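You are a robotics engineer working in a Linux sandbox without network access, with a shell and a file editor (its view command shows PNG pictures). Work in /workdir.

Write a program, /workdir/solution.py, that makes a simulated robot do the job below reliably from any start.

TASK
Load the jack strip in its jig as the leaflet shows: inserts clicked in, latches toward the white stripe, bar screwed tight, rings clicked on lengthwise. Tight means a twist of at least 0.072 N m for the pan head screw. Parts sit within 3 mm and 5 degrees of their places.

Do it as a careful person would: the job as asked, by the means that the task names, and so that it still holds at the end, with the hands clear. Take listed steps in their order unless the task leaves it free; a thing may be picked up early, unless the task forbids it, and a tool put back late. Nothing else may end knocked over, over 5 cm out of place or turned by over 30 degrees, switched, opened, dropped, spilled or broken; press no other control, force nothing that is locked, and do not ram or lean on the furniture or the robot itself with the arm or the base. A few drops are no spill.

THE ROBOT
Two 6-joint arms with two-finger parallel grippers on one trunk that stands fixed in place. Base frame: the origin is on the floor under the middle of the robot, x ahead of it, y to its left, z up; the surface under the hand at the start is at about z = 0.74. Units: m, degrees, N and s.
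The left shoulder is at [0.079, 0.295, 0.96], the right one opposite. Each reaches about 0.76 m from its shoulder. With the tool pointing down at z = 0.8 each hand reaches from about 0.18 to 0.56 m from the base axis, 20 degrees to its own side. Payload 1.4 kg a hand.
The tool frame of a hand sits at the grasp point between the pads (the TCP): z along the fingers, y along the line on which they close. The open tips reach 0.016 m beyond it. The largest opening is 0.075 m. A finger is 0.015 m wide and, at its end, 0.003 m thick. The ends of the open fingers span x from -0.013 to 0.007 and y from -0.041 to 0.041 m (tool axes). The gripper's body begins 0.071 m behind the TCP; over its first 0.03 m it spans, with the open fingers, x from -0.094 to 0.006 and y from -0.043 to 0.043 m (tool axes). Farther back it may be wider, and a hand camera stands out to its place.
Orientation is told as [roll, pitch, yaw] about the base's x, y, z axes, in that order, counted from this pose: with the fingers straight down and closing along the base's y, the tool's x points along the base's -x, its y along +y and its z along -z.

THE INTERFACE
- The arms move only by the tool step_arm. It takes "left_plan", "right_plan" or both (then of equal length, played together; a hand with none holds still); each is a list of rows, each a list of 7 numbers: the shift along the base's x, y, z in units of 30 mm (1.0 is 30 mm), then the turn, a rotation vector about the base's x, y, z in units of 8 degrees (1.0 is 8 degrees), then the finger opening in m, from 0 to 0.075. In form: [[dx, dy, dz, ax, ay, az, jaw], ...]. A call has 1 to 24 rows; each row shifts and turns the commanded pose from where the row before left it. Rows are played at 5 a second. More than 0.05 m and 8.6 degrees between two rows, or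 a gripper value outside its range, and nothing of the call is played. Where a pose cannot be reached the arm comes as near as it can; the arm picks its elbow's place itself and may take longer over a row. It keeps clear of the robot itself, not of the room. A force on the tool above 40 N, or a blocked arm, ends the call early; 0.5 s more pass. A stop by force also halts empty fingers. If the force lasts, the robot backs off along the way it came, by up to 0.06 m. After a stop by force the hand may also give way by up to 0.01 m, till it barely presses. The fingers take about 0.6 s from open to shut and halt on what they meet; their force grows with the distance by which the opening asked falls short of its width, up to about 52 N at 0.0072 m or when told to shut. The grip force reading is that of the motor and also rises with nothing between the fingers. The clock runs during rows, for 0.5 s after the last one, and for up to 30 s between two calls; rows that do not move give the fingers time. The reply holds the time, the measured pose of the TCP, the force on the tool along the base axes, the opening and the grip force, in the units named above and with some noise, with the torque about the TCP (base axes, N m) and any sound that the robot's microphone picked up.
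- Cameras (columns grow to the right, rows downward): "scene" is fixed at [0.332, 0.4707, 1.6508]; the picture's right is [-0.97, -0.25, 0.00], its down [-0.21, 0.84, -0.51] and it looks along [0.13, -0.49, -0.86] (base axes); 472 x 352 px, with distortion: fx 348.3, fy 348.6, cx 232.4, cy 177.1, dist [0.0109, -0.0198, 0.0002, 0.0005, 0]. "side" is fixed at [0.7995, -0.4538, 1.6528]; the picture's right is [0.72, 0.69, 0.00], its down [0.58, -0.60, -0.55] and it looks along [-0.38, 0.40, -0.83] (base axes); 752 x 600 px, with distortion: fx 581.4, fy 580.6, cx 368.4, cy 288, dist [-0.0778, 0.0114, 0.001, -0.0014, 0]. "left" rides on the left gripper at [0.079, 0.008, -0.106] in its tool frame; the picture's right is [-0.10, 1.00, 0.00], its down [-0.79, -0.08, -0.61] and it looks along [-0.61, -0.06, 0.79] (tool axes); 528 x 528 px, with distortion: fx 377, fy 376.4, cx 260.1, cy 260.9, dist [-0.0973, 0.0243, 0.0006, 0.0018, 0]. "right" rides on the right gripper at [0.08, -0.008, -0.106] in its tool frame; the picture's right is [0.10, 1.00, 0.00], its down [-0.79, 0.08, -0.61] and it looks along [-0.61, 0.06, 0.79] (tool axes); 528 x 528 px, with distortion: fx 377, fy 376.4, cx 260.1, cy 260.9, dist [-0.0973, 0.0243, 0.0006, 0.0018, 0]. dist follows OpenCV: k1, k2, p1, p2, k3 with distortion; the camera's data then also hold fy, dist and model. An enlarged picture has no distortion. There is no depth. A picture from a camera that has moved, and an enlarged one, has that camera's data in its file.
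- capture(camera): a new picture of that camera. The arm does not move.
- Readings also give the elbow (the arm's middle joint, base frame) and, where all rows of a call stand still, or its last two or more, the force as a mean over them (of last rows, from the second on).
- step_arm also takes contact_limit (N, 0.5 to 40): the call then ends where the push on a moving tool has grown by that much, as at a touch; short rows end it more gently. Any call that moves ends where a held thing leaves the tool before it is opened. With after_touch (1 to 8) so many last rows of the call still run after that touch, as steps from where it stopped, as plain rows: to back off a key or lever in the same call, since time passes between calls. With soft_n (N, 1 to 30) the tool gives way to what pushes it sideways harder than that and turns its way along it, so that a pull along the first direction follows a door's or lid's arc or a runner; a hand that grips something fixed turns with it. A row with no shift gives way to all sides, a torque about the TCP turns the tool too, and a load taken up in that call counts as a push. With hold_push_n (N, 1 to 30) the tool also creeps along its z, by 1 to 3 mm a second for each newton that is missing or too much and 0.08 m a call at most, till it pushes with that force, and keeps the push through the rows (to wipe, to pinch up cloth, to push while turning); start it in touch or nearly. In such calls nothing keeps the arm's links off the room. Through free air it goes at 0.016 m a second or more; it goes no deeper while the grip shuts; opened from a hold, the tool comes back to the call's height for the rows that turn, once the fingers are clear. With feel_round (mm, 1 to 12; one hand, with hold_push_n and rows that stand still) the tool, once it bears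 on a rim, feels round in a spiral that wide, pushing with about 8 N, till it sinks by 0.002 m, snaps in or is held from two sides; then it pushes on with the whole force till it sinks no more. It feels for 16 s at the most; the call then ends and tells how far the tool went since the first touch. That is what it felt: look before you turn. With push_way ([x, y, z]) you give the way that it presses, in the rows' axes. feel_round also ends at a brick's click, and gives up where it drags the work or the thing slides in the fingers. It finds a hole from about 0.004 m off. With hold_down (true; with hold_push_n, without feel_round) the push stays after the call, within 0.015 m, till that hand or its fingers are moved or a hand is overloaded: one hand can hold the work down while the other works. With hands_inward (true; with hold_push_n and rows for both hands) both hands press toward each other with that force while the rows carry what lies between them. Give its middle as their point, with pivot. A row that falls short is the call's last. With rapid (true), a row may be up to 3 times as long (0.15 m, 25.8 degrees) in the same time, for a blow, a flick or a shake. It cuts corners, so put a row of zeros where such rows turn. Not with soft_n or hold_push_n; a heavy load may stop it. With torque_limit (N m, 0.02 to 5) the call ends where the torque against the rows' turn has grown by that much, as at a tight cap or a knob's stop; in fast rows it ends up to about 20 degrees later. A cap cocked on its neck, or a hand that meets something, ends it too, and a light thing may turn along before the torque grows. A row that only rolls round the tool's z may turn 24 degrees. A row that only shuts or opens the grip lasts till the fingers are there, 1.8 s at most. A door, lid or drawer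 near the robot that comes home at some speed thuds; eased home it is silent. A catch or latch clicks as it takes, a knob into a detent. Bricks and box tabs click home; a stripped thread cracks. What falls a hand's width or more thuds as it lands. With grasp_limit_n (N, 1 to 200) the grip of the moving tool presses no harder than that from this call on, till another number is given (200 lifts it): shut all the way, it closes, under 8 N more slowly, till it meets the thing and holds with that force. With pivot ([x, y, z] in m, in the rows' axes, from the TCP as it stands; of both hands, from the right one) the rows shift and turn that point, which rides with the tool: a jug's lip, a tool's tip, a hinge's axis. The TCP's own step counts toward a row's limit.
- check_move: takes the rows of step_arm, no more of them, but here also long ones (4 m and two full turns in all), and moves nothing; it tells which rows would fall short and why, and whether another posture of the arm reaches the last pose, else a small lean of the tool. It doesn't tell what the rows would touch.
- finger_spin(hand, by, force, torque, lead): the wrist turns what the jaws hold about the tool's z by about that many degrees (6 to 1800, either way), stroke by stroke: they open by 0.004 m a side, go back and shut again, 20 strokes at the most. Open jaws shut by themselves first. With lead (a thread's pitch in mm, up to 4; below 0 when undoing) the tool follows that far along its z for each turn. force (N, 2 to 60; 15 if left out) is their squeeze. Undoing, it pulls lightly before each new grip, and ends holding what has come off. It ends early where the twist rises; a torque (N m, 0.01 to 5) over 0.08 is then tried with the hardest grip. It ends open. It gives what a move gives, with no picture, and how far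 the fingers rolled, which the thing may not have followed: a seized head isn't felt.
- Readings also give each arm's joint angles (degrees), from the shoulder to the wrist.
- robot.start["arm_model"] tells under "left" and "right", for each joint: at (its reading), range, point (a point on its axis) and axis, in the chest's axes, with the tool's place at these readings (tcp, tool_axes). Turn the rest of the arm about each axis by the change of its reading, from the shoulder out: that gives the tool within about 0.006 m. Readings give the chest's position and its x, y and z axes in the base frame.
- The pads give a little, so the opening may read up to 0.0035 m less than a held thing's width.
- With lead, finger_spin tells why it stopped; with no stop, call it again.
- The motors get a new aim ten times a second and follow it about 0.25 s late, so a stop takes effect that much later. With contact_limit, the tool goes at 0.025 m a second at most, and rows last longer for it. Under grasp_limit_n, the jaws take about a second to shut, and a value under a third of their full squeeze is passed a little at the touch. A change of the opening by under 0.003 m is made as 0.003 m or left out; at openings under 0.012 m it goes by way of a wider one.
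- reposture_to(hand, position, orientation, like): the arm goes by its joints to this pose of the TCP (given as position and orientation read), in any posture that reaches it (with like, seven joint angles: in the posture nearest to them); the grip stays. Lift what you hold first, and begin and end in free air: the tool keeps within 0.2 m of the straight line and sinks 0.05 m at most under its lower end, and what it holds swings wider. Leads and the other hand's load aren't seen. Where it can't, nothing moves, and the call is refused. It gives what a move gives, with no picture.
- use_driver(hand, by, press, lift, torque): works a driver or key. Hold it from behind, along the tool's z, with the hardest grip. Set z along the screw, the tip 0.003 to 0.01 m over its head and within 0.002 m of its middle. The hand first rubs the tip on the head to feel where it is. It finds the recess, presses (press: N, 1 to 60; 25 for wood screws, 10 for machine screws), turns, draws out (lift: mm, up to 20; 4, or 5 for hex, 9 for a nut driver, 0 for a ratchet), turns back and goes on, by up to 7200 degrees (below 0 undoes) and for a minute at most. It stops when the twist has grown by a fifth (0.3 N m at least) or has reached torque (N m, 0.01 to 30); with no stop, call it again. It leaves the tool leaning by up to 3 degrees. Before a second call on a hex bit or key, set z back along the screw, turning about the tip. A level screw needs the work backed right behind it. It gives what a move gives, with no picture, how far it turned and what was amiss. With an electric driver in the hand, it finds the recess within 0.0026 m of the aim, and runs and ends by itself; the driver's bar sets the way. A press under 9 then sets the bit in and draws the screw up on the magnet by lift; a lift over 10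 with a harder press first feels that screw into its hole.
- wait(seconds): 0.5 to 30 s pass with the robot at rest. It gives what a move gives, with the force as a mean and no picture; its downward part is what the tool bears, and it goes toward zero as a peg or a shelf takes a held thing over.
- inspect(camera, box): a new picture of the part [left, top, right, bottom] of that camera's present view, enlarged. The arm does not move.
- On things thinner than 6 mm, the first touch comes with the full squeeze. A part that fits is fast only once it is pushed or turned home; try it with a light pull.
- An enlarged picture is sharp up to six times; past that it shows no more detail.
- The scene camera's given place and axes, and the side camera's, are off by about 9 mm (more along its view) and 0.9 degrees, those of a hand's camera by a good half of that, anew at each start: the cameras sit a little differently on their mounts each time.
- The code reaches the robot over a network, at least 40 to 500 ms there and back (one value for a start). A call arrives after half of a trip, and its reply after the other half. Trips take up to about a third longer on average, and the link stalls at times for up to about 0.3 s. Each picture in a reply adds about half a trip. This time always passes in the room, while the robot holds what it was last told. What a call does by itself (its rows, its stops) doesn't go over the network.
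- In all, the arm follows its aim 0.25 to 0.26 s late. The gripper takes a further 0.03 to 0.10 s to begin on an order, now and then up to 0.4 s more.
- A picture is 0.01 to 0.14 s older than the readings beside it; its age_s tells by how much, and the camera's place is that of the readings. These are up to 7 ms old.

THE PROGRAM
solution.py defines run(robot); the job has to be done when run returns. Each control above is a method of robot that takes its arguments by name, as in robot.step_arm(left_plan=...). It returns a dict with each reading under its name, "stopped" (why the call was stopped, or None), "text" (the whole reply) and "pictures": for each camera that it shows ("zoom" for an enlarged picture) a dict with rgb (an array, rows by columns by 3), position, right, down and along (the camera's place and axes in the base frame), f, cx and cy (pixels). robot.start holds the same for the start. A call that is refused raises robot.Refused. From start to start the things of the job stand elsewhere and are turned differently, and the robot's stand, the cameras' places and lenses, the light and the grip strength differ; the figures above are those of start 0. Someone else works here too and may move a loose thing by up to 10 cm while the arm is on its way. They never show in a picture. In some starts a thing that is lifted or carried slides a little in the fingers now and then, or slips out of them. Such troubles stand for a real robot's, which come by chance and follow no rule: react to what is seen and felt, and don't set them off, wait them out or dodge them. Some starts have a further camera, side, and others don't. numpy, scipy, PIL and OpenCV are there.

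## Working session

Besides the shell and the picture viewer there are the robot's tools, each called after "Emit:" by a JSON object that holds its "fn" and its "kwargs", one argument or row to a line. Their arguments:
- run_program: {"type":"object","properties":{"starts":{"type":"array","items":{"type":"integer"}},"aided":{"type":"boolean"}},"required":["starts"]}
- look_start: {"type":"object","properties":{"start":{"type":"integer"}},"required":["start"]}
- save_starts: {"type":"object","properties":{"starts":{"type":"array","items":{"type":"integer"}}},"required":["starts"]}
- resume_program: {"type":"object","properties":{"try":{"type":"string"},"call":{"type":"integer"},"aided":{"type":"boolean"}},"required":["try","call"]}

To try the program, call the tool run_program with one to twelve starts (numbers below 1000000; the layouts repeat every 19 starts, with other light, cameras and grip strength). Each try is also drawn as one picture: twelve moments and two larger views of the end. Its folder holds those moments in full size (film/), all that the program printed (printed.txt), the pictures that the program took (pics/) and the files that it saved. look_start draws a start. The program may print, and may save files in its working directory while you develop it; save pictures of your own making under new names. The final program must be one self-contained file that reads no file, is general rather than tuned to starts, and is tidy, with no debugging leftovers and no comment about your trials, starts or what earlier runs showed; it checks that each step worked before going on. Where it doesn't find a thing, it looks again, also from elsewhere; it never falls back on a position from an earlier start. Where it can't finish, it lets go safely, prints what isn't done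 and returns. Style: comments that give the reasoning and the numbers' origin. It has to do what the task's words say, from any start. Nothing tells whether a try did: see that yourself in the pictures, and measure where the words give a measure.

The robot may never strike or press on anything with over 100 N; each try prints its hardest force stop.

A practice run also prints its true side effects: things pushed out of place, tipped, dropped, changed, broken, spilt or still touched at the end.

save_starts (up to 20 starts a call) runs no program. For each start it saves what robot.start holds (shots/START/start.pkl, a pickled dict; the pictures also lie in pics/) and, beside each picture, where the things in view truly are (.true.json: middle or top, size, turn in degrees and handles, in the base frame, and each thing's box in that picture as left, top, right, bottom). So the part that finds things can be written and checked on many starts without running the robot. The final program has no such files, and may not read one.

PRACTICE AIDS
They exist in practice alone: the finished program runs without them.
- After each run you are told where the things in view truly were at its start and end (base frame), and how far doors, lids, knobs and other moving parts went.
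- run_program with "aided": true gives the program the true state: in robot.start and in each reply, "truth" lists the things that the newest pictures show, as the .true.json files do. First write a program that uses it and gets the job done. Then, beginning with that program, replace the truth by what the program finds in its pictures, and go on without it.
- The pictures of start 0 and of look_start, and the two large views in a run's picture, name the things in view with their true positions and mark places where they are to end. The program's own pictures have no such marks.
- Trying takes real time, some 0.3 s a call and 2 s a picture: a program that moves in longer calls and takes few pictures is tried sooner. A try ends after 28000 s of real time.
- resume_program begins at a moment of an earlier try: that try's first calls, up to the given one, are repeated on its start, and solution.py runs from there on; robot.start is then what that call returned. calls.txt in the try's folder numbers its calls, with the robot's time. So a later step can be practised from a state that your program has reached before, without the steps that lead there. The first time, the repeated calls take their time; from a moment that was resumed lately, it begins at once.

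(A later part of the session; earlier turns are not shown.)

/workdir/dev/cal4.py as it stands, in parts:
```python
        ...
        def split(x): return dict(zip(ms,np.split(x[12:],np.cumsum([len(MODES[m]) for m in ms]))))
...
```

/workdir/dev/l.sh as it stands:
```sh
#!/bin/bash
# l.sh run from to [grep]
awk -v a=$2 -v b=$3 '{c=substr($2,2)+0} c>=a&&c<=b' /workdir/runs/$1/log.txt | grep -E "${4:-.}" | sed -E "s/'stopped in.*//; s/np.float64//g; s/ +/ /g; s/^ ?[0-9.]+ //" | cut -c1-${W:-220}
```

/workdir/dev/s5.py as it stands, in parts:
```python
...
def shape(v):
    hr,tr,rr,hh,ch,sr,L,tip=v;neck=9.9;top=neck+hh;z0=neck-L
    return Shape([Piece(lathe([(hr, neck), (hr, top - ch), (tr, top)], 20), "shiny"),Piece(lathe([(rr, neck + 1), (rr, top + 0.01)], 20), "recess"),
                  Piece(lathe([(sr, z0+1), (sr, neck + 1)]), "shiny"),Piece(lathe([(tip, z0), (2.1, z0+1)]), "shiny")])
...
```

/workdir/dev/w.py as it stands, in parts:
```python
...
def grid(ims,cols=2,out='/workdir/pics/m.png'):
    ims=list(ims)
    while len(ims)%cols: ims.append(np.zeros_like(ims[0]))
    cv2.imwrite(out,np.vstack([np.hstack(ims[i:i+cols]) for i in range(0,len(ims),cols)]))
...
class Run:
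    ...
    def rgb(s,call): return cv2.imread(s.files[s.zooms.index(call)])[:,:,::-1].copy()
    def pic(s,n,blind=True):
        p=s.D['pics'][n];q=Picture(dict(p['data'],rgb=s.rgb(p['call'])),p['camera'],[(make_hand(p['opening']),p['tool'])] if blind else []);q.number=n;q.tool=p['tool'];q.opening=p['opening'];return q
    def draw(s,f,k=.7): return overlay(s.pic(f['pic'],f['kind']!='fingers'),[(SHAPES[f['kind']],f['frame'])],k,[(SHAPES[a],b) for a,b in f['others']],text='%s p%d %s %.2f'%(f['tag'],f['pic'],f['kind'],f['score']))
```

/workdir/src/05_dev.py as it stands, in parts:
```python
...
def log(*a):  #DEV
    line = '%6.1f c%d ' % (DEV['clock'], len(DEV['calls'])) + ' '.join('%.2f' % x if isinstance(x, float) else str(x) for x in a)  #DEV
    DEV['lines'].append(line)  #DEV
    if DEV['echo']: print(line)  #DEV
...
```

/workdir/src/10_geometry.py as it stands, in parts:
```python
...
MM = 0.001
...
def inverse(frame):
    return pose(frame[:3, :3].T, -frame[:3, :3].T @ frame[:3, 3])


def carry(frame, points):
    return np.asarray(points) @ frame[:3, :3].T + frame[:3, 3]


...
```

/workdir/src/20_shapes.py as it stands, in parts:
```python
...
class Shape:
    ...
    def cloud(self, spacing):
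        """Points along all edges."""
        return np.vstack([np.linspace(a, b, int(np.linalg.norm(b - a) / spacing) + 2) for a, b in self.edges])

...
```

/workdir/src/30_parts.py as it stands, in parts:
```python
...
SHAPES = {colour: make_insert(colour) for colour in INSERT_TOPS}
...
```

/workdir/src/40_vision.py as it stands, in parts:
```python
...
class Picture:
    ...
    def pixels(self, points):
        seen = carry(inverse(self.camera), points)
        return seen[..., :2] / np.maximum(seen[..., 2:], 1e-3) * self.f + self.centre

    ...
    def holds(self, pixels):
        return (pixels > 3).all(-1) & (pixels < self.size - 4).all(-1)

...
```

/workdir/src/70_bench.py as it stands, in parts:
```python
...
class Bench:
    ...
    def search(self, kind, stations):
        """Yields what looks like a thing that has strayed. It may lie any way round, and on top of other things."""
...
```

```bash
cd /workdir && cat src/70_bench.py
```

```text
# ---------------------------------------------------------------------------
# The bench: getting about, calibrating and finding things
# ---------------------------------------------------------------------------

FAINT, GOOD, CLEAR = 0.35, 0.42, 0.55    # right fits score 0.5 to 0.8, wrong ones mostly under 0.35


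def convincing(fit, thing):
    """A shiny screw mirrors what is round it, which wipes out part of its outline."""
    return fit.score > (0.33 if thing.kind == "screw" else GOOD)


def at_rest(mm, degrees, askew=False):
    """How loose a thing at rest is: it may be shifted and turned, but lying flat it has a known tilt."""
    return spread(mm, 10) if askew else spread(mm, (0.6, 0.6, degrees))


def resting(kind):
    """The frames in which a thing can rest with its middle over the origin, the usual one first."""
    turns = [np.eye(4), spin(X, 90), spin(X, -90), spin(Y, 90), spin(Y, -90), spin(X, 180)]
    turns = {"bar": [np.eye(4), spin(Y, 90), spin(Y, 180)], "ring": turns[1::2],
             "screw": [spin(X, 79), spin(X, 180)]}.get(kind, turns)   # a screw lies on its head's rim and its tip
    frames = []
    for frame in turns[:1 if kind in HOLDERS else None]:
        corners = carry(frame, SHAPES[kind].points)
        middle = (corners.min(0) + corners.max(0)) / 2
        frames.append(shift(-middle[0], -middle[1], TABLE - corners[:, 2].min()) @ frame)
    return frames


def dropped(ground, shape, turns, eye, point):
    """For each turn, the frame of a shape as low on the line from an eye through a point as the ground allows."""
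    line = eye + np.outer((TABLE + np.arange(0, 0.1, MM) - eye[2]) / (point - eye)[2], point - eye)
    moves, cloud, frames = np.array([shift(*place) for place in line]), shape.cloud(4 * MM), []
    for frame in turns:
        along = moves @ pose(frame[:3, :3]) @ shift(*-shape.middle)
        frames.append(along[(ground.room(along, cloud, [0])[0] > -MM / 2).argmax()])
    return frames


def eased(first, second, degrees):
    """Postures from one to another, on average so many degrees apart, that start and end slowly."""
    count = int(np.degrees(abs(second - first).max()) / degrees) + 2
    return first + np.outer(1 - np.cos(np.linspace(0, np.pi, count + 1)[1:]), second - first) / 2


def side_on(arm, point):
    """The tool's frame in which the camera sees a point from the arm's side, with the fingers 0.25 m from it."""
    sight = carry(arm.mount, 0.4 * unit(np.array([0, -0.12, 1])))
    return shift(*point) @ facing(-50 * arm.outward, -25) @ shift(*-sight)


class Bench:
    def __init__(self, robot):
        self.arms = [Arm(robot, side) for side in ("left", "right")]
        self.mishaps = (Trouble, robot.Refused)
        self.strip = Thing("strip", np.eye(4))
        self.things = [self.strip]
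        self.clutter = None       # cells of the ground that hold something unknown, or were never seen
        self.table_colour = {}
        self.swings = itertools.cycle((0, 30, -30))   # each sweep looks from other sides than the last
        self.busy = None          # the arm that is over the bench; the other one waits at its side
        self.watcher = None       # the other arm, while it has come out to look on
        self.held = None          # the thing in the busy hand
        self.lost = None          # a thing that was not where it should be
        self.hold, self.width = None, None   # its frame in the tool's, and its width between the pads

    def others(self, *things):
        return [thing for thing in self.things if thing not in things]

    def ground(self, *without):
        return Ground(self.others(self.held, *without), self.clutter)

    # --- getting about

    def go(self, arm, goal=None, jaw=None):
        """Up, across by the joints (a straight line could leave the arm's reach), and down to a frame.
        With no frame, to the arm's waiting place at its side."""
        arm.anchor()
        if goal is None:
            goal = arm.stand @ shift(0.22, 0.45 * arm.outward, 0.95) @ facing(30 * arm.outward, 0)
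        points, ground = hand_cloud(arm, arm.opening, arm.opening if jaw is None else jaw), self.ground()
        laden = self.held and arm is self.busy
        if laden:
            points = np.vstack([points, carry(self.hold, self.held.shape.cloud(5 * MM))])
        corners = np.array([arm.aim, arm.aim, goal, goal])
        for height in corners[:, 2, 3].min() + np.arange(0, 0.2, 0.01):
            corners[1:3, 2, 3] = np.maximum(corners[1:3, 2, 3], height)
            postures = arm.postures(corners)[0]
            if ground.room(arm.placed(eased(*postures[1:3], 1)), points, [10]).min() > 20 * MM:
                break
        log('travel', arm.side, 'height', height * 1e3)  #DEV
        # The soft arm swings a centimetre off its way when it is fast, so it pauses at corners and comes down slowly.
        way = np.vstack([[*eased(first, second, degrees), second]
                         for first, second, degrees in zip(postures, postures[1:], (2.5, 5, 1))])
        if not arm.play(way, jaw=jaw, pace=30 if laden else 40):
            raise Trouble(f"the {arm.side} arm was stopped on its way")

    def travel(self, arm, goal=None, jaw=None):
        """Makes an arm the busy one, with the other out of its way, and takes it to a frame."""
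        if self.watcher:
            self.go(self.watcher)
            self.watcher = None
        if self.busy not in (None, arm):
            self.go(self.busy)
        self.busy = arm
        self.go(arm, goal, jaw)

    def park(self, arm):
        self.travel(arm)
        self.busy = None

    def watch(self, point):
        """Brings the idle hand's camera to bear on a point. Returns that arm."""
        if not self.watcher:
            self.watcher = self.arms[self.busy is self.arms[0]]
            self.go(self.watcher, side_on(self.watcher, point), WIDE_OPEN)
        return self.watcher

    def vantage(self, arm, point, distance, yaw=None):
        """Goes where the camera sees a point from above, in the half of its view that the fingers leave free."""
        choices = list(itertools.product(range(-120, 121, 15), range(-40, 11, 10)))
        sight = carry(arm.mount, distance * unit(np.array([0, -0.33, 1])))
        frames = [shift(*point) @ pose(arm.stand[:3, :3]) @ facing(*choice) @ shift(*-sight) for choice in choices]
        slack = arm.postures(frames)[1]
        yaws, tilts = np.transpose(choices)
        costs = abs(tilts) + (0.1 * abs(yaws) if yaw is None else abs(yaws - yaw)) + 1000 * (slack < 6)
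        if costs.min() > 1000:
            return False
        self.travel(arm, frames[costs.argmin()])
        return True

    # --- calibrating

    def calibrate(self):
        for arm in self.arms:
            self.park(arm)
        for arm in self.arms:
            self.find_fingers(arm)
            self.find_strip(arm)
            # Turning the hand far both ways tells the wrist's errors from the camera's.
            for yaw, along, distance in ((-90, 0.02, 0.22), (-40, 0.0, 0.3), (30, 0.09, 0.22), (100, 0.06, 0.24)):
                point = along * arm.outward * Y
                if self.vantage(arm, point, distance, yaw * arm.outward):
                    self.sight_strip(arm, arm.look(point, 0.24), [np.eye(4)])
            if len(arm.sightings) < 3:
                raise Trouble(f"the {arm.side} camera can't make out the strip")

    def find_fingers(self, arm):
        """The fingers show how the camera sits on the hand. They stand out best against bare table."""
        for x, y in ((0.3, 0.5), (0.3, 0.1), (0.45, 0.55)):
            self.travel(arm, arm.stand @ shift(x, y * arm.outward, 0.88) @ facing(0, 10), jaw=WIDE_OPEN)
            picture, tool = arm.look(arm.tool[:3, 3], 0.16, past_fingers=False), arm.tool
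            guesses = [shift(*depth * MM * unit(tool[:3, 3] - picture.eye)) @ tool for depth in (-12, -6, 0, 6, 12)]
            fit = best_fit(picture, SHAPES["fingers"], guesses, 60, spread(6, 0.4))
            noted('fingers', picture, 'fingers', fit.frame, fit.score)  #DEV
            if fit.score > GOOD:
                return arm.learn_fingers(picture, fit)
        raise Trouble(f"the {arm.side} camera can't make out its fingers")

    def find_strip(self, arm):
        """The jig is the one big wooden thing on the bench."""
        for x, y in ((0.5, 0.0), (0.38, 0.0), (0.6, 0.0), (0.5, 0.2), (0.5, -0.1)):
            if not self.vantage(arm, carry(arm.stand, (x, y * arm.outward, TABLE_IN_BASE)), 0.38, 0):
                continue
            picture = arm.look()
            self.table_colour[arm] = np.median(picture.rgb[~silhouette(picture, picture.blinds, 10)], axis=0)
            wood = paint_masks(picture, self.table_colour[arm])["wood"]
            for middle, length, _, bearing in blobs(picture, wood, -15 * MM):
                guesses = [shift(*middle[:2]) @ spin(Z, bearing + side) for side in (90, -90)]
                if length > 200 and self.sight_strip(arm, arm.look(middle, 0.32), guesses):
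                    return
        raise Trouble("the strip is nowhere to be seen")

    def sight_strip(self, arm, picture, guesses):
        shape, loose = self.strip.shape, spread(20, 5)
        fit = best_fit(picture, shape, guesses, 40, loose)
        # A fit that is off by one port or by half a turn still looks fair, so those rivals get their chance.
        rivals = [fit.frame @ spin(Z, yaw) @ shift(y=ports * PITCH * MM)
                  for yaw in ((0,) if arm.sightings else (0, 180)) for ports in (-1, 0, 1)]
        fit = max((Fit(picture, shape, rival, loose, reaches=(12, 6, 3)) for rival in rivals),
                  key=lambda fit: fit.score)
        noted('sight', picture, 'strip', fit.frame, fit.score)  #DEV
        if fit.score > 0.5:
            arm.learn_strip(picture, fit)
        return fit.score > 0.5

    # --- finding things

    def missing(self, kind):
        if kind in HOLDERS:
            return self.missing(HOLDERS[kind][0]) and all(thing.kind != kind for thing in self.things)
        return sum(thing.kind == kind for thing in self.things) < COUNTS[kind]

    def sweep(self):
        """Takes each camera over its half of the bench, from the front and from the sides. Yields the arm."""
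        stations = [(x, 0.24, 0) for x in (0.32, 0.47, 0.62)] + [(0.47, 0.06, 90), (0.5, 0.4, 90), (0.5, 0.24, -90)]
        swing = next(self.swings)
        for arm in sorted(self.arms, key=lambda arm: arm is not self.busy):
            for x, y, yaw in stations:
                point = carry(arm.stand, (x, y * arm.outward, TABLE_IN_BASE))
                if self.vantage(arm, point, 0.36, (yaw + swing) * arm.outward):
                    yield arm

    def circle(self, point):
        """Takes the nearer camera round a point. Yields the arm."""
        arm = self.arms[int(point[1] < 0)]
        for yaw in (0, 105, -75):
            if self.vantage(arm, point * (1, 1, 0), 0.28, yaw * arm.outward):
                yield arm

    def survey(self):
        """Finds anew all that is not on the strip, and maps what else stands about."""
        self.things = [thing for thing in self.things if self.strip in (thing, thing.base)]
        views = []
        for arm in self.sweep():
            picture = arm.look()
            log('scan p%d' % picture.number)  #DEV
            for kind in ("blue", "red", "green", "yellow", *HOLDERS, "bar", "white"):   # the plainest colours first
                for patch in self.patches(arm, picture, kind, PAINTS):
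                    if self.missing(kind):
                        self.identify(arm, arm.look(patch[0], SHAPES[kind].size + 0.07), kind, patch, False)
            views.append((picture, paint_masks(picture, self.table_colour[arm])["table"]))
        self.map_clutter(views)

    def search(self, kind, stations):
        """Yields what looks like a thing that has strayed. It may lie any way round, and on top of other things."""
        shape = SHAPES[kind]
        alike = (shape.paint, "unknown", *ALIKE.get(shape.paint, ()))
        for arm in stations:
            for middle, _, _ in self.patches(arm, arm.look(), kind, alike)[:4]:
                self.vantage(arm, middle, 0.18 + shape.size / 2, yaw_of(arm.tool))
                picture = arm.look(middle, shape.size + 0.09)
                for patch in self.patches(arm, picture, kind, alike)[:2]:
                    thing = self.identify(arm, picture, kind, patch, True)
                    if thing:
                        yield thing

    def patches(self, arm, picture, kind, paints):
        """The blobs of a kind's colour that these paints on known things don't account for, the likeliest first."""
        shape, found = SHAPES[kind], []
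        margin = int(picture.span(picture.places(picture.size / 2, TABLE), 2 * MM)) + 2
        known = silhouette(picture, self.things + picture.blinds, margin, paints)
        fresh = paint_masks(picture, self.table_colour[arm])[shape.paint] & ~known
        # A small thing may be seen end-on or across its diagonal; of a long one, an end may be hidden.
        shortest, longest = np.multiply((0.4, 1.9) if shape.size < 0.05 else (0.5, 1.2), shape.size / MM)
        for middle, length, width, bearing in blobs(picture, fresh, TABLE + 10 * MM):
            ahead = carry(inverse(arm.stand), middle)[0]
            if shortest < length < longest and np.linalg.norm(middle - picture.eye) < 0.47 and 0.2 < ahead < 0.76:
                found.append((-width, (middle, length, bearing)))
        return [patch for _, patch in sorted(found, key=lambda pair: pair[0])]

    def identify(self, arm, picture, kind, patch, fallen):
        """Tries a kind's shape on a patch: in its usual pose, then in the others, and if fallen, in any at all."""
        (middle, length, bearing), shape = patch, SHAPES[kind]
        rests, ground = resting(kind), Ground(self.things if fallen else [])
        yaws, middles = range(0, 360, 15), [middle]
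        if shape.size > 0.05:   # a long patch tells the bearing, but may be cut short at either end
            spare = (shape.pieces[0].radius if kind in HOLDERS else shape.size / 2) - length / 2 * MM
            yaws, middles = [bearing + 90], [middle + carry(spin(Z, bearing), side * spare * X) for side in (-1, 0, 1)]
        families = [[spin(Z, yaw) @ rest for rest in some for yaw in yaws] for some in (rests[:1], rests[1:]) if some]
        if fallen and shape.size < 0.05:
            families.append([pose(matrix) for matrix in Rotation.random(900, random_state=0).as_matrix()])
        choices = []
        for rank, turns in enumerate(families):
            guesses = [guess for point in middles for guess in dropped(ground, shape, turns, picture.eye, point)]
            loose = at_rest(5, 15, rank == 2)
            fit = best_fit(picture, shape, guesses, picture.span(middle, 12 * MM), loose, self.things, 3 + 3 * rank)
            choices.append((fit.score - 0.05 * rank, rank, fit))   # the more poses are tried, the luckier the best
            # Steel stands out so little that the bar never fits clearly.
            if fit.score > (GOOD if kind == "bar" else CLEAR) or (fit.score < GOOD and not fallen):
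                break
        _, rank, fit = max(choices, key=lambda choice: choice[0])
        thing = self.adopt(arm, picture, kind, fit, GOOD + 0.03 * rank)
        if thing:
            thing.askew = rank == 2
        if thing and kind in HOLDERS:
            self.read_holder(arm, picture, thing)
        return thing

    def read_holder(self, arm, picture, holder):
        """A holder has two holes, 50 mm apart. The two kinds look alike but for what stands in them."""
        kind, depth = HOLDERS[holder.kind]
        for guess in (holder.frame @ shift(0, y * MM, -depth * MM) for y in (-25, 25)):
            fit = best_fit(picture, SHAPES[kind], [guess, guess @ spin(Z, 90)], picture.span(guess[:3, 3], 4 * MM),
                           at_rest(1, 10), self.things)
            thing = self.missing(kind) and self.adopt(arm, picture, kind, fit, GOOD)
            if thing:
                thing.base = holder
        if self.things[-1] is holder:
            self.things.pop()

    def adopt(self, arm, picture, kind, fit, least):
        """Adds a thing to those known if it fits the picture well enough in shape and in colour."""
        thing = Thing(kind, fit.frame)
        pixels = np.argwhere(silhouette(picture, [thing], 0))[::7]
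        rays = picture.rays(pixels[:, ::-1])
        own, rest = (cast_all(things, picture.eye, rays)[0] for things in ([thing], self.things + picture.blinds))
        painted = paint_masks(picture, self.table_colour[arm])[thing.shape.paint][tuple(pixels[own < rest].T)].sum()
        noted('adopt', picture, kind, fit.frame, fit.score, self.things, share=painted / (len(pixels) + 1))  #DEV
        twice = any(np.linalg.norm(other.middle - thing.middle) < 0.45 * thing.shape.size
                    for other in self.things if other.kind == kind)
        if fit.score > least and painted > 0.3 * len(pixels) and not twice:
            self.things.append(thing)
            self.check_latch(picture, thing)
            return thing

    def check_latch(self, picture, thing):
        """An insert's two ends differ only by the latch and two cut corners: weigh those edges."""
        if thing.kind not in INSERT_TOPS:
            return
        totals = []
        for frame in (thing.frame, thing.frame @ spin(Z, 180)):
            outline = Outline(picture, thing.shape, frame, self.others(thing), spacing=3)
            offsets, evidence = outline.profiles(picture, 4)
            support = (evidence * np.exp(-0.5 * (offsets / 1.5) ** 2)).max(1)
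            totals.append((support - np.where(outline.border, 0.25, 0.08)).sum() / len(support) * 100)
        thing.sure += totals[0] - totals[1]
        noted('latch', picture, thing.kind, thing.frame, totals[0] - totals[1], self.others(thing))  #DEV
        if thing.sure < 0:
            thing.frame, thing.sure = thing.frame @ spin(Z, 180), -thing.sure

    def map_clutter(self, views):
        """A spot is free if, from anywhere, the table or a known thing shows behind a point 12 mm above it."""
        cells = np.moveaxis(np.indices(Ground.CELLS), 0, -1)[::2, ::2] * MM + Ground.CORNER
        points = np.dstack([cells, np.full(cells.shape[:2], TABLE + 12 * MM)])
        free = np.zeros(cells.shape[:2], bool)
        for picture, table in views:
            clear = (table | silhouette(picture, self.things, 5)) & ~silhouette(picture, picture.blinds, 5)
            pixels = picture.pixels(points)
            inside = picture.holds(pixels)
            free[inside] |= clear[tuple(pixels[inside].round().astype(int).T[::-1])]
        clutter = cv2.morphologyEx((~free).astype(np.uint8), cv2.MORPH_OPEN, np.ones((3, 3)))
        self.clutter = np.kron(clutter, np.ones((2, 2))) > 0
        cv2.imwrite('ground.png', ((self.ground().heights[::-1, ::-1] - TABLE) * 4000 + 30).clip(0, 255).astype(np.uint8))  #DEV
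```

```bash
cd /workdir/dev && python3 - <<'EOF'
import glob,re,collections,numpy as np
D=collections.defaultdict(list)
for d in sorted(glob.glob('/workdir/runs/0*_start*')):
    n=d.split('/')[-1]
    if n[:3] not in ('019','021','028','029','031','032','033','034'): continue
    try: L=open(d+'/log.txt').read().splitlines()
    except: continue
    take=None
    for i,l in enumerate(L):
        m=re.search(r' take (\w+) (\S+) (\w+) ([\d.]+)',l)
        if m: take=(m.group(1),float(m.group(4)))
        if ' gripped ' in l and take:
            for k in (1,2,3):
                jaw=re.search(r'jaw\s+([\d.]+)',L[i-k])
                if jaw: D[take].append((round(float(jaw.group(1))-take[1],1),n,l.split()[1])); break
for k,v in sorted(D.items()):
    v.sort(); print(k,len(v),'low',[x[0] for x in v[:3]],'med',v[len(v)//2][0],'high',v[-4:])
EOF
W=170 ./l.sh 034_start89 0 80 | grep -vE ' mv |travel|calib' | cut -c1-150 | grep -E "white|survey|found|know" | head -30;  W=170 ./l.sh 034_start89 452 557 | grep -E "white" | cut -c1-150 | head -40
```

```text
('bar', 16.1) 89 low [-1.0, -1.0, -1.0] med -0.7 high [(-0.6, '034_start91', 'c532'), (-0.6, '034_start93', 'c487'), (-0.5, '019_start36', 'c450'), (-0.5, '028_start59', 'c633')]
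('blue', 16.4) 104 low [-1.1, -1.1, -1.1] med -1.0 high [(-0.8, '021_start58', 'c172'), (-0.8, '028_start59', 'c85'), (-0.8, '028_start66', 'c175'), (-0.8, '034_start88', 'c193')]
('blue', 21.0) 64 low [-1.2, -1.2, -1.2] med -1.0 high [(-0.8, '028_start65', 'c128'), (-0.8, '034_start83', 'c98'), (-0.8, '034_start91', 'c103'), (-0.7, '019_start39', 'c96')]
('green', 16.4) 10 low [-1.0, -1.0, -0.9] med -0.9 high [(-0.9, '034_start83', 'c360'), (-0.9, '034_start86', 'c369'), (-0.8, '021_start58', 'c355'), (-0.8, '028_start67', 'c400')]
('green', 21.0) 105 low [-1.4, -1.4, -1.3] med -1.0 high [(-0.8, '034_start83', 'c379'), (-0.8, '034_start86', 'c385'), (-0.8, '034_start91', 'c397'), (-0.7, '019_start40', 'c376')]
('red', 21.0) 58 low [-1.4, -1.3, -1.2] med -1.0 high [(-0.8, '019_start45', 'c231'), (-0.8, '021_start52', 'c222'), (-0.8, '021_start54', 'c186'), (-0.8, '034_start86', 'c215')]
('ring', 12.0) 89 low [-1.1, -1.1, -1.0] med -0.9 high [(-0.7, '034_start83', 'c1405'), (-0.7, '034_start89', 'c1490'), (-0.7, '034_start92', 'c1233'), (-0.6, '021_start53', 'c1177')]
('screw', 9.0) 269 low [-5.2, -5.2, -4.9] med -1.2 high [(-0.8, '032_start76', 'c253'), (-0.7, '032_start66', 'c290'), (-0.7, '033_start66', 'c344'), (-0.6, '019_start42', 'c815')]
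('white', 9.4) 102 low [-1.6, -1.5, -1.5] med -1.3 high [(-0.9, '028_start66', 'c485'), (0.7, '028_start62', 'c431'), (0.9, '034_start90', 'c435'), (1.8, '019_start37', 'c600')]
('white', 16.4) 13 low [-1.0, -1.0, -1.0] med -1.0 high [(-0.9, '021_start54', 'c412'), (-0.9, '028_start60', 'c462'), (-0.9, '028_start61', 'c487'), (-0.8, '028_start59', 'c580')]
('white', 21.0) 5 low [-1.0, -1.0, -1.0] med -1.0 high [(-1.0, '034_start89', 'c564'), (-1.0, '034_start92', 'c378'), (-0.8, '021_start54', 'c363'), (-0.8, '034_start90', 'c576')]
('yellow', 16.4) 57 low [-1.1, -1.1, -1.1] med -0.9 high [(-0.8, '028_start59', 'c321'), (-0.8, '028_start68', 'c358'), (-0.8, '034_start88', 'c330'), (-0.7, '034_start84', 'c242')]
('yellow', 21.0) 56 low [-1.4, -1.2, -1.2] med -1.0 high [(-0.8, '034_start83', 'c267'), (-0.8, '034_start87', 'c325'), (-0.8, '034_start91', 'c298'), (-0.7, '021_start51', 'c268')]
c43 fit adopt p20 white [ 13. -230.2 -30.8 -0.1 0. 4.8] 0.66 0.59
c43 fit latch p20 white [ 13. -230.2 -30.8 -0.1 0. 4.8] 1.89
c47 fit adopt p23 white [ 32. -409.9 -25.1 -0. -0. -10.3] 0.16 0.36
c50 fit adopt p25 white [ 27.4 -408.2 -26.3 0.1 0. 78.9] 0.15 0.43
c56 fit adopt p28 white [ 178.3 -258.3 -22.4 0. 0.1 166. ] 0.59 0.96
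c56 fit latch p28 white [ 178.3 -258.3 -22.4 0. 0.1 166. ] 0.27
c461 fit adopt p264 white [ 24.1 -407.3 4.9 -19.1 -179. 0. ] 0.25 0.67
c471 fit adopt p269 white [ 15. -409.3 -35.2 -0. -0. -80.2] 0.15 0.05
c474 fit adopt p271 white [ 30.8 -414.2 -29.2 0.1 -0. -177.2] 0.18 0.36
c479 fit adopt p274 white [ 178.5 -257.9 -22.9 0. 0.1 166.2] 0.58 0.96
c479 fit latch p274 white [ 178.5 -257.9 -22.9 0. 0.1 166.2] 0.10
c499 take white 17.90 right 9.40 [ -0. -35. -14.]
c504 fit spot p284 white [ 184.4 -256.7 -21.4 -0. -0.4 165.7] 0.24 [ 5.91 1.17 1.53 0.36 -0.07 -0.56]
c504 STEP the white insert in port 8 2
c521 fit adopt p291 white [ 36. -395.1 -22.8 0. 0.1 165.8] 0.14 0.27
c525 fit adopt p294 white [ 19.1 -408. -28.9 0. 0. -11.7] 0.16 0.47
c528 fit adopt p296 white [ 111.3 -427.3 -29.9 -0.1 0. -11.9] 0.18 0.19
c529 fit adopt p297 white [ 155. -435.8 -28.3 0. 0.1 166.8] 0.17 0.18
c544 fit adopt p304 white [-13. 365.1 -30.7 0.2 0. -4.8] 0.67 0.69
c544 fit latch p304 white [-13. 365.1 -30.7 0.2 0. -4.8] 3.70
c557 take white 11.53 left 21.00 [ 0. -0. 85.]
```

```bash
cd /workdir/dev && python3 - <<'EOF'
from w import *
R=Run('034_start89')
ims=[]
for n,tag in ((28,'adopt'),(257,'spot'),(274,'adopt'),(304,'adopt')):
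    f=[f for f in R.fits if f['pic']==n and f['tag']==tag][-1]
    ims.append(cv2.resize(R.draw(f,1),(480,480)))
grid(ims,4)
EOF
W=170 ./l.sh 034_start89 505 660 | grep -E "bar|scan" | cut -c1-150 | head -40
python3 - <<'EOF'
import glob,re
# all adopted things further ahead than 130 mm from the strip, over the logged runs
for d in sorted(glob.glob('/workdir/runs/0*_start*')):
    n=d.split('/')[-1]
    if n[:3] not in ('019','021','028','034'): continue
    for l in open(d+'/log.txt'):
        m=re.search(r'fit adopt p(\d+)\s+(\w+(?: holder)?)\s+\[\s*(\S+)\s+(\S+)\s+(\S+).*\]\s+([\d.]+)\s+([\d.]+)',l)
        if m and float(m.group(3))>125 and float(m.group(6))>0.42 and float(m.group(7))>0.3: print(n,m.groups())
EOF
```

```text
c520 scan p290
c523 scan p292
c527 scan p295
c532 scan p298
c534 scan p299
c535 fit adopt p300 bar [ 205.3 -271.8 -18.6 -0.1 0.1 -114.6] 0.13 0.30
c538 scan p301
c539 fit adopt p302 bar [ 228. -191.1 -26.7 0. -0. 166.3] 0.72 0.55
c543 scan p303
c546 scan p305
c549 scan p307
c552 scan p308
c554 scan p309
c557 scan p310
c617 STEP the bar 0
c617 take bar inf left 16.10 [-180. -0. 76.]
c617 STEP the bar 1
c626 scan p339
c628 scan p340
c630 scan p341
c634 scan p343
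c636 scan p344
c639 scan p345
c643 scan p346
c644 fit adopt p347 bar [ 7.2 197.3 -30.2 0.3 0.4 102.2] 0.42 0.61
c646 scan p348
c648 fit adopt p350 bar [ 11.3 199. -32.3 -0.1 -0. 102.6] 0.50 0.87
c650 scan p351
c653 scan p352
c655 scan p353
c658 scan p354
c658 take bar 2.12 left 16.10 [ -0. -25. 13.]
c660 fit bar p355 bar [ 13.7 200. -29.7 -0.1 -0. 102.5] 0.60 [ 2.46 1.03 2.6 -0.02 -0.04 -0.06]
019_start38 ('27', 'white', '158.3', '-115.', '-29.7', '0.66', '0.67')
019_start38 ('31', 'white', '228.8', '-312.4', '-9.2', '0.60', '0.99')
019_start41 ('24', 'white', '136.', '-211.9', '-30.4', '0.59', '0.57')
019_start43 ('23', 'white', '132.7', '-146.5', '-29.9', '0.66', '0.68')
019_start43 ('27', 'white', '233.3', '-60.7', '-20.3', '0.52', '0.86')
019_start43 ('229', 'white', '133.2', '-145.6', '-30.', '0.71', '0.67')
019_start43 ('234', 'white', '222.3', '-59.1', '-8.8', '0.58', '0.81')
019_start43 ('260', 'white', '134.6', '-146.3', '-30.', '0.67', '0.72')
019_start44 ('26', 'white', '155.7', '-203.8', '-30.1', '0.63', '0.69')
019_start45 ('21', 'green', '149.8', '-203.8', '-31.5', '0.63', '0.83')
021_start57 ('22', 'white', '151.9', '-115.9', '-27.6', '0.62', '0.59')
028_start60 ('24', 'white', '136.4', '-211.1', '-29.7', '0.63', '0.63')
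028_start62 ('22', 'white', '132.9', '-148.5', '-29.9', '0.60', '0.66')
028_start63 ('26', 'white', '156.3', '-203.7', '-29.7', '0.65', '0.69')
028_start64 ('22', 'green', '148.5', '-203.', '-32.4', '0.60', '0.83')
028_start65 ('656', 'screw', '191.6', '-415.8', '-23.9', '0.53', '0.45')
028_start65 ('764', 'screw', '188.6', '-415.7', '-22.8', '0.50', '0.60')
034_start83 ('21', 'green', '148.3', '-203.2', '-32.1', '0.61', '0.84')
034_start89 ('28', 'white', '178.3', '-258.3', '-22.4', '0.59', '0.96')
034_start89 ('274', 'white', '178.5', '-257.9', '-22.9', '0.58', '0.96')
034_start89 ('302', 'bar', '228.', '-191.1', '-26.7', '0.72', '0.55')
```

View /workdir/pics/m.png

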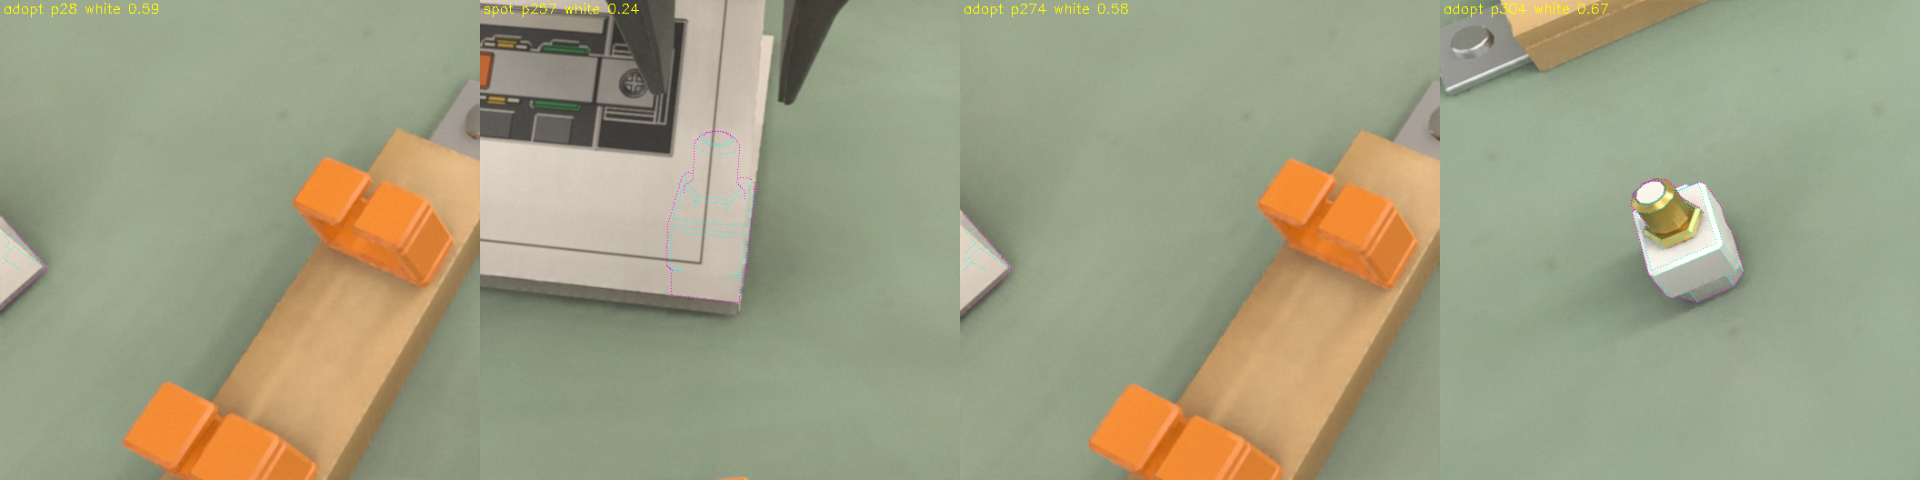

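```bash
cd /workdir/dev && grep -n "def holds" -A6 ../src/40_vision.py; grep -n "def cloud" -A10 ../src/20_shapes.py; cat ../src/05_dev.py | head -34; python3 - <<'EOF'
from w import *
import re
rows=[]
for d in sorted(glob.glob('/workdir/runs/0*_start*')):
    n=d.split('/')[-1]
    if n[:3] not in ('019','021','028','034'): continue
    try: R=Run(n)
    except Exception as e: print(n,e); continue
    for f in R.fits:
        if f['tag']=='adopt' and f['score']>0.42 and f.get('share',1)>0.3:
            p=R.D['pics'][f['pic']]
            try: pic=R.pic(f['pic'],False)
            except Exception as e: continue
            pts=carry(f['frame'],SHAPES[f['kind']].cloud(3*MM))
            rows.append((pic.holds(pic.pixels(pts)).mean(),n,f['pic'],f['kind'],round(f['score'],2),(f['frame'][:3,3]*1e3).round()))
rows.sort(key=lambda r:r[0])
print(len(rows))
for r in rows:
    if r[0]<0.9: print('%.2f'%r[0],*r[1:])
EOF
```

```text
36:    def holds(self, pixels):
37-        return (pixels > 3).all(-1) & (pixels < self.size - 4).all(-1)
38-
39-    def rays(self, pixels):
40-        flat = (np.asarray(pixels, float) - self.centre) / self.f
41-        return unit(np.concatenate([flat, np.ones_like(flat[..., :1])], -1)) @ self.camera[:3, :3].T
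42-
79:    def cloud(self, spacing):
80-        """Points along all edges."""
81-        return np.vstack([np.linspace(a, b, int(np.linalg.norm(b - a) / spacing) + 2) for a, b in self.edges])
82-
83-    def cast(self, origin, rays):
84-        """Distance, paint and face normal where unit rays first meet the shape."""
85-        distance = np.full(len(rays), np.inf)
86-        paint = np.zeros(len(rays), int)
87-        normal = np.zeros((len(rays), 3))
88-        to_middles = self.middles - origin
89-        # Only the rays through a piece's bounding ball need the full test.
import pickle, time  #DEV
np.set_printoptions(suppress=True, linewidth=250, precision=2)  #DEV
U = np.array([1e3, 1e3, 1e3, 57.3, 57.3, 57.3])  #DEV
DEV = dict(lines=[], pics=[], fits=[], calls=[], clock=0.0, echo=False, n=0)  #DEV
def log(*a):  #DEV
    line = '%6.1f c%d ' % (DEV['clock'], len(DEV['calls'])) + ' '.join('%.2f' % x if isinstance(x, float) else str(x) for x in a)  #DEV
    DEV['lines'].append(line)  #DEV
    if DEV['echo']: print(line)  #DEV
def trace(arm, rows, options):  #DEV
    r = arm.reply  #DEV
    extra = [l for l in r['text'].split('\n') if not l.startswith(('left_', 'right_', 'chest', 'clock', 'left joints', 'right joints'))]  #DEV
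    log('  mv', arm.side[0], rows, (arm.tool[:3, 3] * 1e3).round(1), 'lag', (gap(arm.reading, arm.command) * U).round(1), 'F', arm.force, 'T', r[arm.side + '_ft_torque'], 'jaw', arm.opening * 1e3, r[arm.side + '_grasp_force'], options or '', r['stopped'] or '', extra or '')  #DEV
def numbered(arm, data, picture):  #DEV
    picture.number = len(DEV['pics'])  #DEV
    DEV['pics'].append(dict(call=len(DEV['calls']), side=arm.side, data={k: v for k, v in data.items() if k != 'rgb'}, camera=picture.camera, tool=arm.tool, opening=arm.opening))  #DEV
    return picture  #DEV
def noted(tag, picture, kind, frame, score, others=(), **more):  #DEV
    DEV['fits'].append(dict(tag=tag, pic=picture.number, kind=kind, frame=frame, score=score, others=[(t.kind, t.frame) for t in others], **more))  #DEV
    log('  fit', tag, 'p%d' % picture.number, kind, (gap(frame, np.eye(4)) * U).round(1), float(score), *[v for k, v in more.items() if isinstance(v, (float, str))])  #DEV
class Recorder:  #DEV
    def __init__(s, robot): s.robot, s.start, s.Refused = robot, robot.start, robot.Refused  #DEV
    def __getattr__(s, name):  #DEV
        def call(**k):  #DEV
            r = getattr(s.robot, name)(**k)  #DEV
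            DEV['clock'] = r.get('clock') or DEV['clock']  #DEV
            DEV['calls'].append((name, k, dict(r, pictures={c: {a: b for a, b in p.items() if a != 'rgb'} for c, p in r.get('pictures', {}).items()})))  #DEV
            for t in r.get('truth') or []:  #DEV
                now = (t.get('centre'), t.get('yaw'), t.get('tilt'))  #DEV
                if (t['name'], str(now)) not in DEV.setdefault('told', set()): DEV['told'].add((t['name'], str(now))); log('  TRUE', t['name'], *now)  #DEV
            return r  #DEV
        return call  #DEV
    def save(s):  #DEV
        open('log.txt', 'w').write('\n'.join(DEV['lines']) + '\n')  #DEV
        pickle.dump(dict(DEV, start=s.start), open('dev.pkl', 'wb'))  #DEV
236
0.06 034_start85 27 red 0.52 [-90. 163. -26.]
0.07 034_start89 302 bar 0.72 [ 228. -191.  -27.]
0.14 034_start89 28 white 0.59 [ 178. -258.  -22.]
0.17 034_start89 274 white 0.58 [ 178. -258.  -23.]
```

```bash
cd /workdir/dev && python3 - <<'EOF'
from w import *
rows=[]
ref=Run('034_start89'); blank=np.zeros_like(ref.rgb(ref.D['pics'][28]['call'])); print(blank.shape)
for d in sorted(glob.glob('/workdir/runs/0*_start*')):
    n=d.split('/')[-1]
    if n[:3] not in ('019','021','028','034'): continue
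    try: R=Run(n)
    except Exception as e: print(n,e); continue
    for f in R.fits:
        if f['tag']=='adopt' and f['score']>0.42 and f.get('share',1)>0.3:
            p=R.D['pics'][f['pic']];D=p['data']
            pts=carry(inverse(p['camera'])@f['frame'],SHAPES[f['kind']].points)
            px=pts[:,:2]/pts[:,2:]*D['f']+(D['cx'],D['cy'])
            rows.append((((px>3)&(px<np.array(blank.shape[1::-1])-4)).all(1).mean(),n,f['pic'],f['kind'],round(f['score'],2),(f['frame'][:3,3]*1e3).round()))
rows.sort(key=lambda r:r[0])
print(len(rows))
for r in rows:
    if r[0]<0.9: print('%.2f'%r[0],*r[1:])
EOF
grep -c "no longer" ../runs/034*/log.txt; for s in 83 85 86 88 90 91 93 94; do echo == $s; W=140 ./l.sh 034_start$s 0 2000 'TROUBLE it is no longer|fit spot|fit adopt' | grep -B1 -A4 'TROUBLE' | head -8; done
```

```text
(528, 528, 3)
1221
0.02 028_start66 27 red 0.57 [-90. 164. -26.]
0.03 028_start59 28 white 0.57 [-82. 165.   5.]
0.03 034_start89 302 bar 0.72 [ 228. -191.  -27.]
0.04 034_start85 27 red 0.52 [-90. 163. -26.]
0.06 019_start43 234 white 0.58 [222. -59.  -9.]
0.07 019_start38 31 white 0.6 [ 229. -312.   -9.]
0.11 034_start89 28 white 0.59 [ 178. -258.  -22.]
0.12 019_start43 27 white 0.52 [233. -61. -20.]
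0.13 034_start89 274 white 0.58 [ 178. -258.  -23.]
0.29 028_start59 1093 screw 0.54 [  90. -437.  -25.]
0.29 028_start65 586 screw 0.52 [-22.  17.   6.]
0.29 028_start65 656 screw 0.53 [ 192. -416.  -24.]
0.29 028_start65 764 screw 0.5 [ 189. -416.  -23.]
0.50 028_start59 1002 screw holder 0.74 [ 93. 338. -12.]
0.50 028_start59 1052 screw holder 0.74 [ 96. 338. -12.]
0.50 028_start59 1081 ring holder 0.71 [ 95. 335. -20.]
0.50 028_start59 1082 screw holder 0.74 [ 93. 338. -12.]
0.50 028_start65 673 screw holder 0.72 [ 93. 335. -14.]
0.50 028_start65 781 screw holder 0.72 [ 93. 335. -13.]
0.59 028_start65 608 screw holder 0.72 [ 93. 336. -12.]
0.59 028_start65 710 screw holder 0.71 [ 93. 336. -11.]
0.64 019_start38 319 bar 0.73 [-47. 201. -32.]
0.64 019_start44 317 bar 0.58 [ 11. 239. -35.]
0.64 021_start51 301 bar 0.58 [ 13. 200. -37.]
0.69 028_start61 22 ring holder 0.61 [-34. -29. -12.]
0.69 028_start65 607 ring holder 0.68 [ 94. 334. -17.]
0.69 028_start65 709 ring holder 0.68 [ 94. 334. -17.]
0.75 028_start59 1021 ring holder 0.69 [ 93. 336. -13.]
0.75 028_start59 1022 screw holder 0.75 [ 94. 336. -14.]
0.78 021_start58 715 screw holder 0.72 [ 90. 336. -13.]
0.78 021_start58 787 ring holder 0.65 [ 86. 337. -11.]
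0.78 021_start58 788 screw holder 0.72 [ 90. 337. -13.]
0.84 021_start58 714 ring holder 0.65 [ 87. 337. -10.]
0.86 021_start56 593 bar 0.45 [ 51.  -7. -30.]
0.88 028_start65 604 ring holder 0.66 [ 95. 338. -20.]
0.88 028_start65 605 screw holder 0.72 [ 93. 336. -12.]
0.88 028_start65 706 ring holder 0.66 [ 95. 338. -19.]
0.88 028_start65 707 screw holder 0.72 [ 93. 336. -12.]
../runs/034_start83/log.txt:1
../runs/034_start84/log.txt:0
../runs/034_start85/log.txt:1
../runs/034_start86/log.txt:1
../runs/034_start87/log.txt:0
../runs/034_start88/log.txt:1
../runs/034_start89/log.txt:2
../runs/034_start90/log.txt:2
../runs/034_start91/log.txt:1
../runs/034_start92/log.txt:0
../runs/034_start93/log.txt:1
../runs/034_start94/log.txt:1
== 83
c82 fit spot p43 blue [-105.7 342. -19.3 0.2 0.3 11.4] 0.05 [-11.4 -10.94 12.08 0.01 0.01 -2.17]
c82 TROUBLE it is no longer where it was seen
c93 fit adopt p47 blue [-31.1 320.2 -28.9 0.3 0.2 14.9] 0.71 0.48
c95 fit spot p48 blue [-31.7 319.7 -29.9 0.4 0.1 14.9] 0.72 [-0.63 -0.57 -1.08 0.02 -0.11 -0.05]
c130 fit spot p68 blue [-103.3 278.5 -30.8 0.4 0.3 12.9] 0.69 [ 2.22 2.06 0.67 0.27 -0.03 0.5 ]
c170 fit spot p92 blue [-164.5 -272.1 -31.8 0.2 0.5 94.2] 0.70 [ 1.21 3.82 -1.01 0.06 0.22 0.27]
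== 85
c211 fit spot p107 red [-89.1 163.2 -30.9 -0.1 0.4 107.8] 0.19 [ 0.75 -0.12 -4.52 -0.35 0.09 -0.08]
c211 TROUBLE it is no longer where it was seen
c222 fit adopt p111 red [-88.5 165. -29.5 0.5 -0.5 162. ] 0.73 0.47
c225 fit spot p112 red [-88.9 162.8 -30.6 0.6 0.5 -18.1] 0.59 [-0.39 -2.18 -1.15 0.26 0.19 -0.06]
c228 fit spot p113 red [-88.9 164. -29.3 -0. -0.6 161.9] 0.76 [-0.02 1.13 1.35 -0.22 -0.55 -0.07]
c283 fit spot p149 yellow [ -77.1 -261.3 -30.3 -0.6 0.3 5.8] 0.67 [ 1.74 3.96 0.57 -0.54 0.01 0.37]
== 86
c82 fit spot p42 blue [-26.7 285.4 -27.6 0.1 0.5 -53.2] 0.08 [ -9.92 -15.01 3.29 -0.02 0.02 -0.28]
c82 TROUBLE it is no longer where it was seen
c93 fit adopt p46 blue [-91.9 301.7 -29.3 0.3 0.2 -49.3] 0.73 0.53
c95 fit spot p47 blue [-91.1 300.6 -29.2 0.4 0.4 -49.5] 0.70 [ 0.81 -1.11 0.11 0.16 0.12 -0.18]
c112 fit spot p49 blue [-172.2 2.7 -28.1 -0.1 0. -0.3] 0.73 [ 1.29 -0.95 1.07 -0.04 -0.2 -0.14]
c140 fit spot p63 blue [-24.3 255. -29.7 0. 0.2 -30.5] 0.76 [ 2.01 -1.78 2.07 -0.14 -0.07 -0.04]
== 88
c176 fit spot p89 blue [ 4.7 -236. -22.3 0.2 0.4 114.6] 0.09 [-6.88 10.12 9.71 -0.04 0.03 0.82]
c176 TROUBLE it is no longer where it was seen
c187 fit adopt p93 blue [ -13.3 -192.6 -29.4 0. 0.1 116.3] 0.70 0.56
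c190 fit spot p94 blue [ -13.1 -192. -30.5 0. 0.3 116.5] 0.68 [ 0.13 0.65 -1.07 -0.12 0.06 0.23]
c227 fit spot p114 red [-79.5 273.4 -31.2 0.3 -0.5 159.9] 0.75 [ 3.16 -0.42 2.73 0.01 -0.17 -0.03]
c264 fit spot p134 yellow [-103.6 -172.4 -22.9 -0.3 0.1 45.5] 0.72 [ 4.63 -1.93 8.99 -0.19 -0.36 -0.06]
== 90
c116 fit spot p61 blue [-112.4 296.8 -17.4 0.2 0.4 2.1] 0.06 [ 9.27 9.49 13.77 -0.02 -0. 4.68]
c116 TROUBLE it is no longer where it was seen
c127 fit adopt p65 blue [-125.8 224.7 -30. 0.1 -0.2 175.4] 0.62 0.49
c129 fit spot p66 blue [-124.5 224.4 -31.5 0.7 0.2 -4.1] 0.65 [ 1.31 -0.35 -1.58 0.57 0.17 0.47]
c169 fit spot p90 blue [-143.6 -165.5 -31.4 0. 0.2 92.1] 0.71 [ 1.93 4.4 1.16 0.15 -0.13 0.17]
c204 fit spot p108 red [ 40.1 263.4 -29.6 0.2 -0.5 165.4] 0.70 [ 4.79 -1.12 2.91 0.03 -0.16 -0.25]
--
c556 fit spot p344 white [-150. 10.8 -38.3 -0.2 0.2 6.8] 0.28 [12.93 5.94 -6.95 -0.35 0.32 6.65]
== 91
c217 fit spot p115 red [-38.2 271.7 -23.4 0.5 -0.3 140.1] 0.12 [ 4.53 2.02 9.51 0.12 -0.05 -3.46]
c217 TROUBLE it is no longer where it was seen
c229 fit adopt p119 red [ -1.1 326.7 -29.1 0.4 -0.2 136.5] 0.75 0.54
c231 fit spot p120 red [ -1.6 324.6 -29.9 0.3 0.5 -43.8] 0.71 [-0.54 -2.1 -0.8 0.23 0.09 -0.21]
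c233 fit spot p121 red [ -1.3 324.3 -30.4 0.6 -0.5 136.1] 0.72 [ 0.24 -0.32 -0.53 0.1 -0.09 -0.11]
c236 fit spot p122 red [ -1. 326. -29.4 0.3 -0. 136.6] 0.78 [ 0.38 1.7 1.03 -0.43 -0.04 0.43]
== 93
c84 fit spot p45 blue [-19.5 355.3 -16.6 0.3 0.1 -8.6] 0.04 [-14.9 -9.58 13.22 0. -0.03 -0.78]
c84 TROUBLE it is no longer where it was seen
c95 fit adopt p49 blue [-25.5 457.1 -26.9 0.3 0.3 -14.9] 0.69 0.50
c97 fit spot p50 blue [-23.9 455.2 -27.1 0.7 0.3 -15. ] 0.72 [ 1.6 -1.92 -0.2 0.47 -0.04 -0.07]
c113 fit spot p52 blue [-165.2 -10.5 -28.3 0.1 0. -0.3] 0.74 [-0.31 -1.34 1.52 0.11 -0.05 -0.41]
c147 fit spot p72 blue [-131.5 294.8 -30.5 0.2 0.2 -7.1] 0.74 [ 2.68 -0.94 0.26 -0.08 -0.02 0.03]
== 94
c133 fit spot p79 blue [ 57.9 289.6 -26.3 0.4 0.2 -19.8] 0.13 [13.68 5.69 4.09 0.04 0.03 1.36]
c133 TROUBLE it is no longer where it was seen
c144 fit adopt p83 blue [ -2.5 313.6 -27.9 0.2 -0.5 157.5] 0.70 0.49
c146 fit spot p84 blue [ -0.3 312.7 -28.9 0.6 0.4 -22.2] 0.68 [ 2.25 -0.94 -1.04 0.23 0.21 0.3 ]
c179 fit spot p100 blue [-152.3 -259.5 -30.6 0.1 0.5 101.4] 0.72 [ 0.99 3.74 -0.2 -0.07 0.05 0.17]
c221 fit spot p124 red [ -21.9 279.8 -28.4 0.5 0.9 -176.8] 0.74 [ 2.26 -2.32 3.35 -0.1 -0.67 -0.13]
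```

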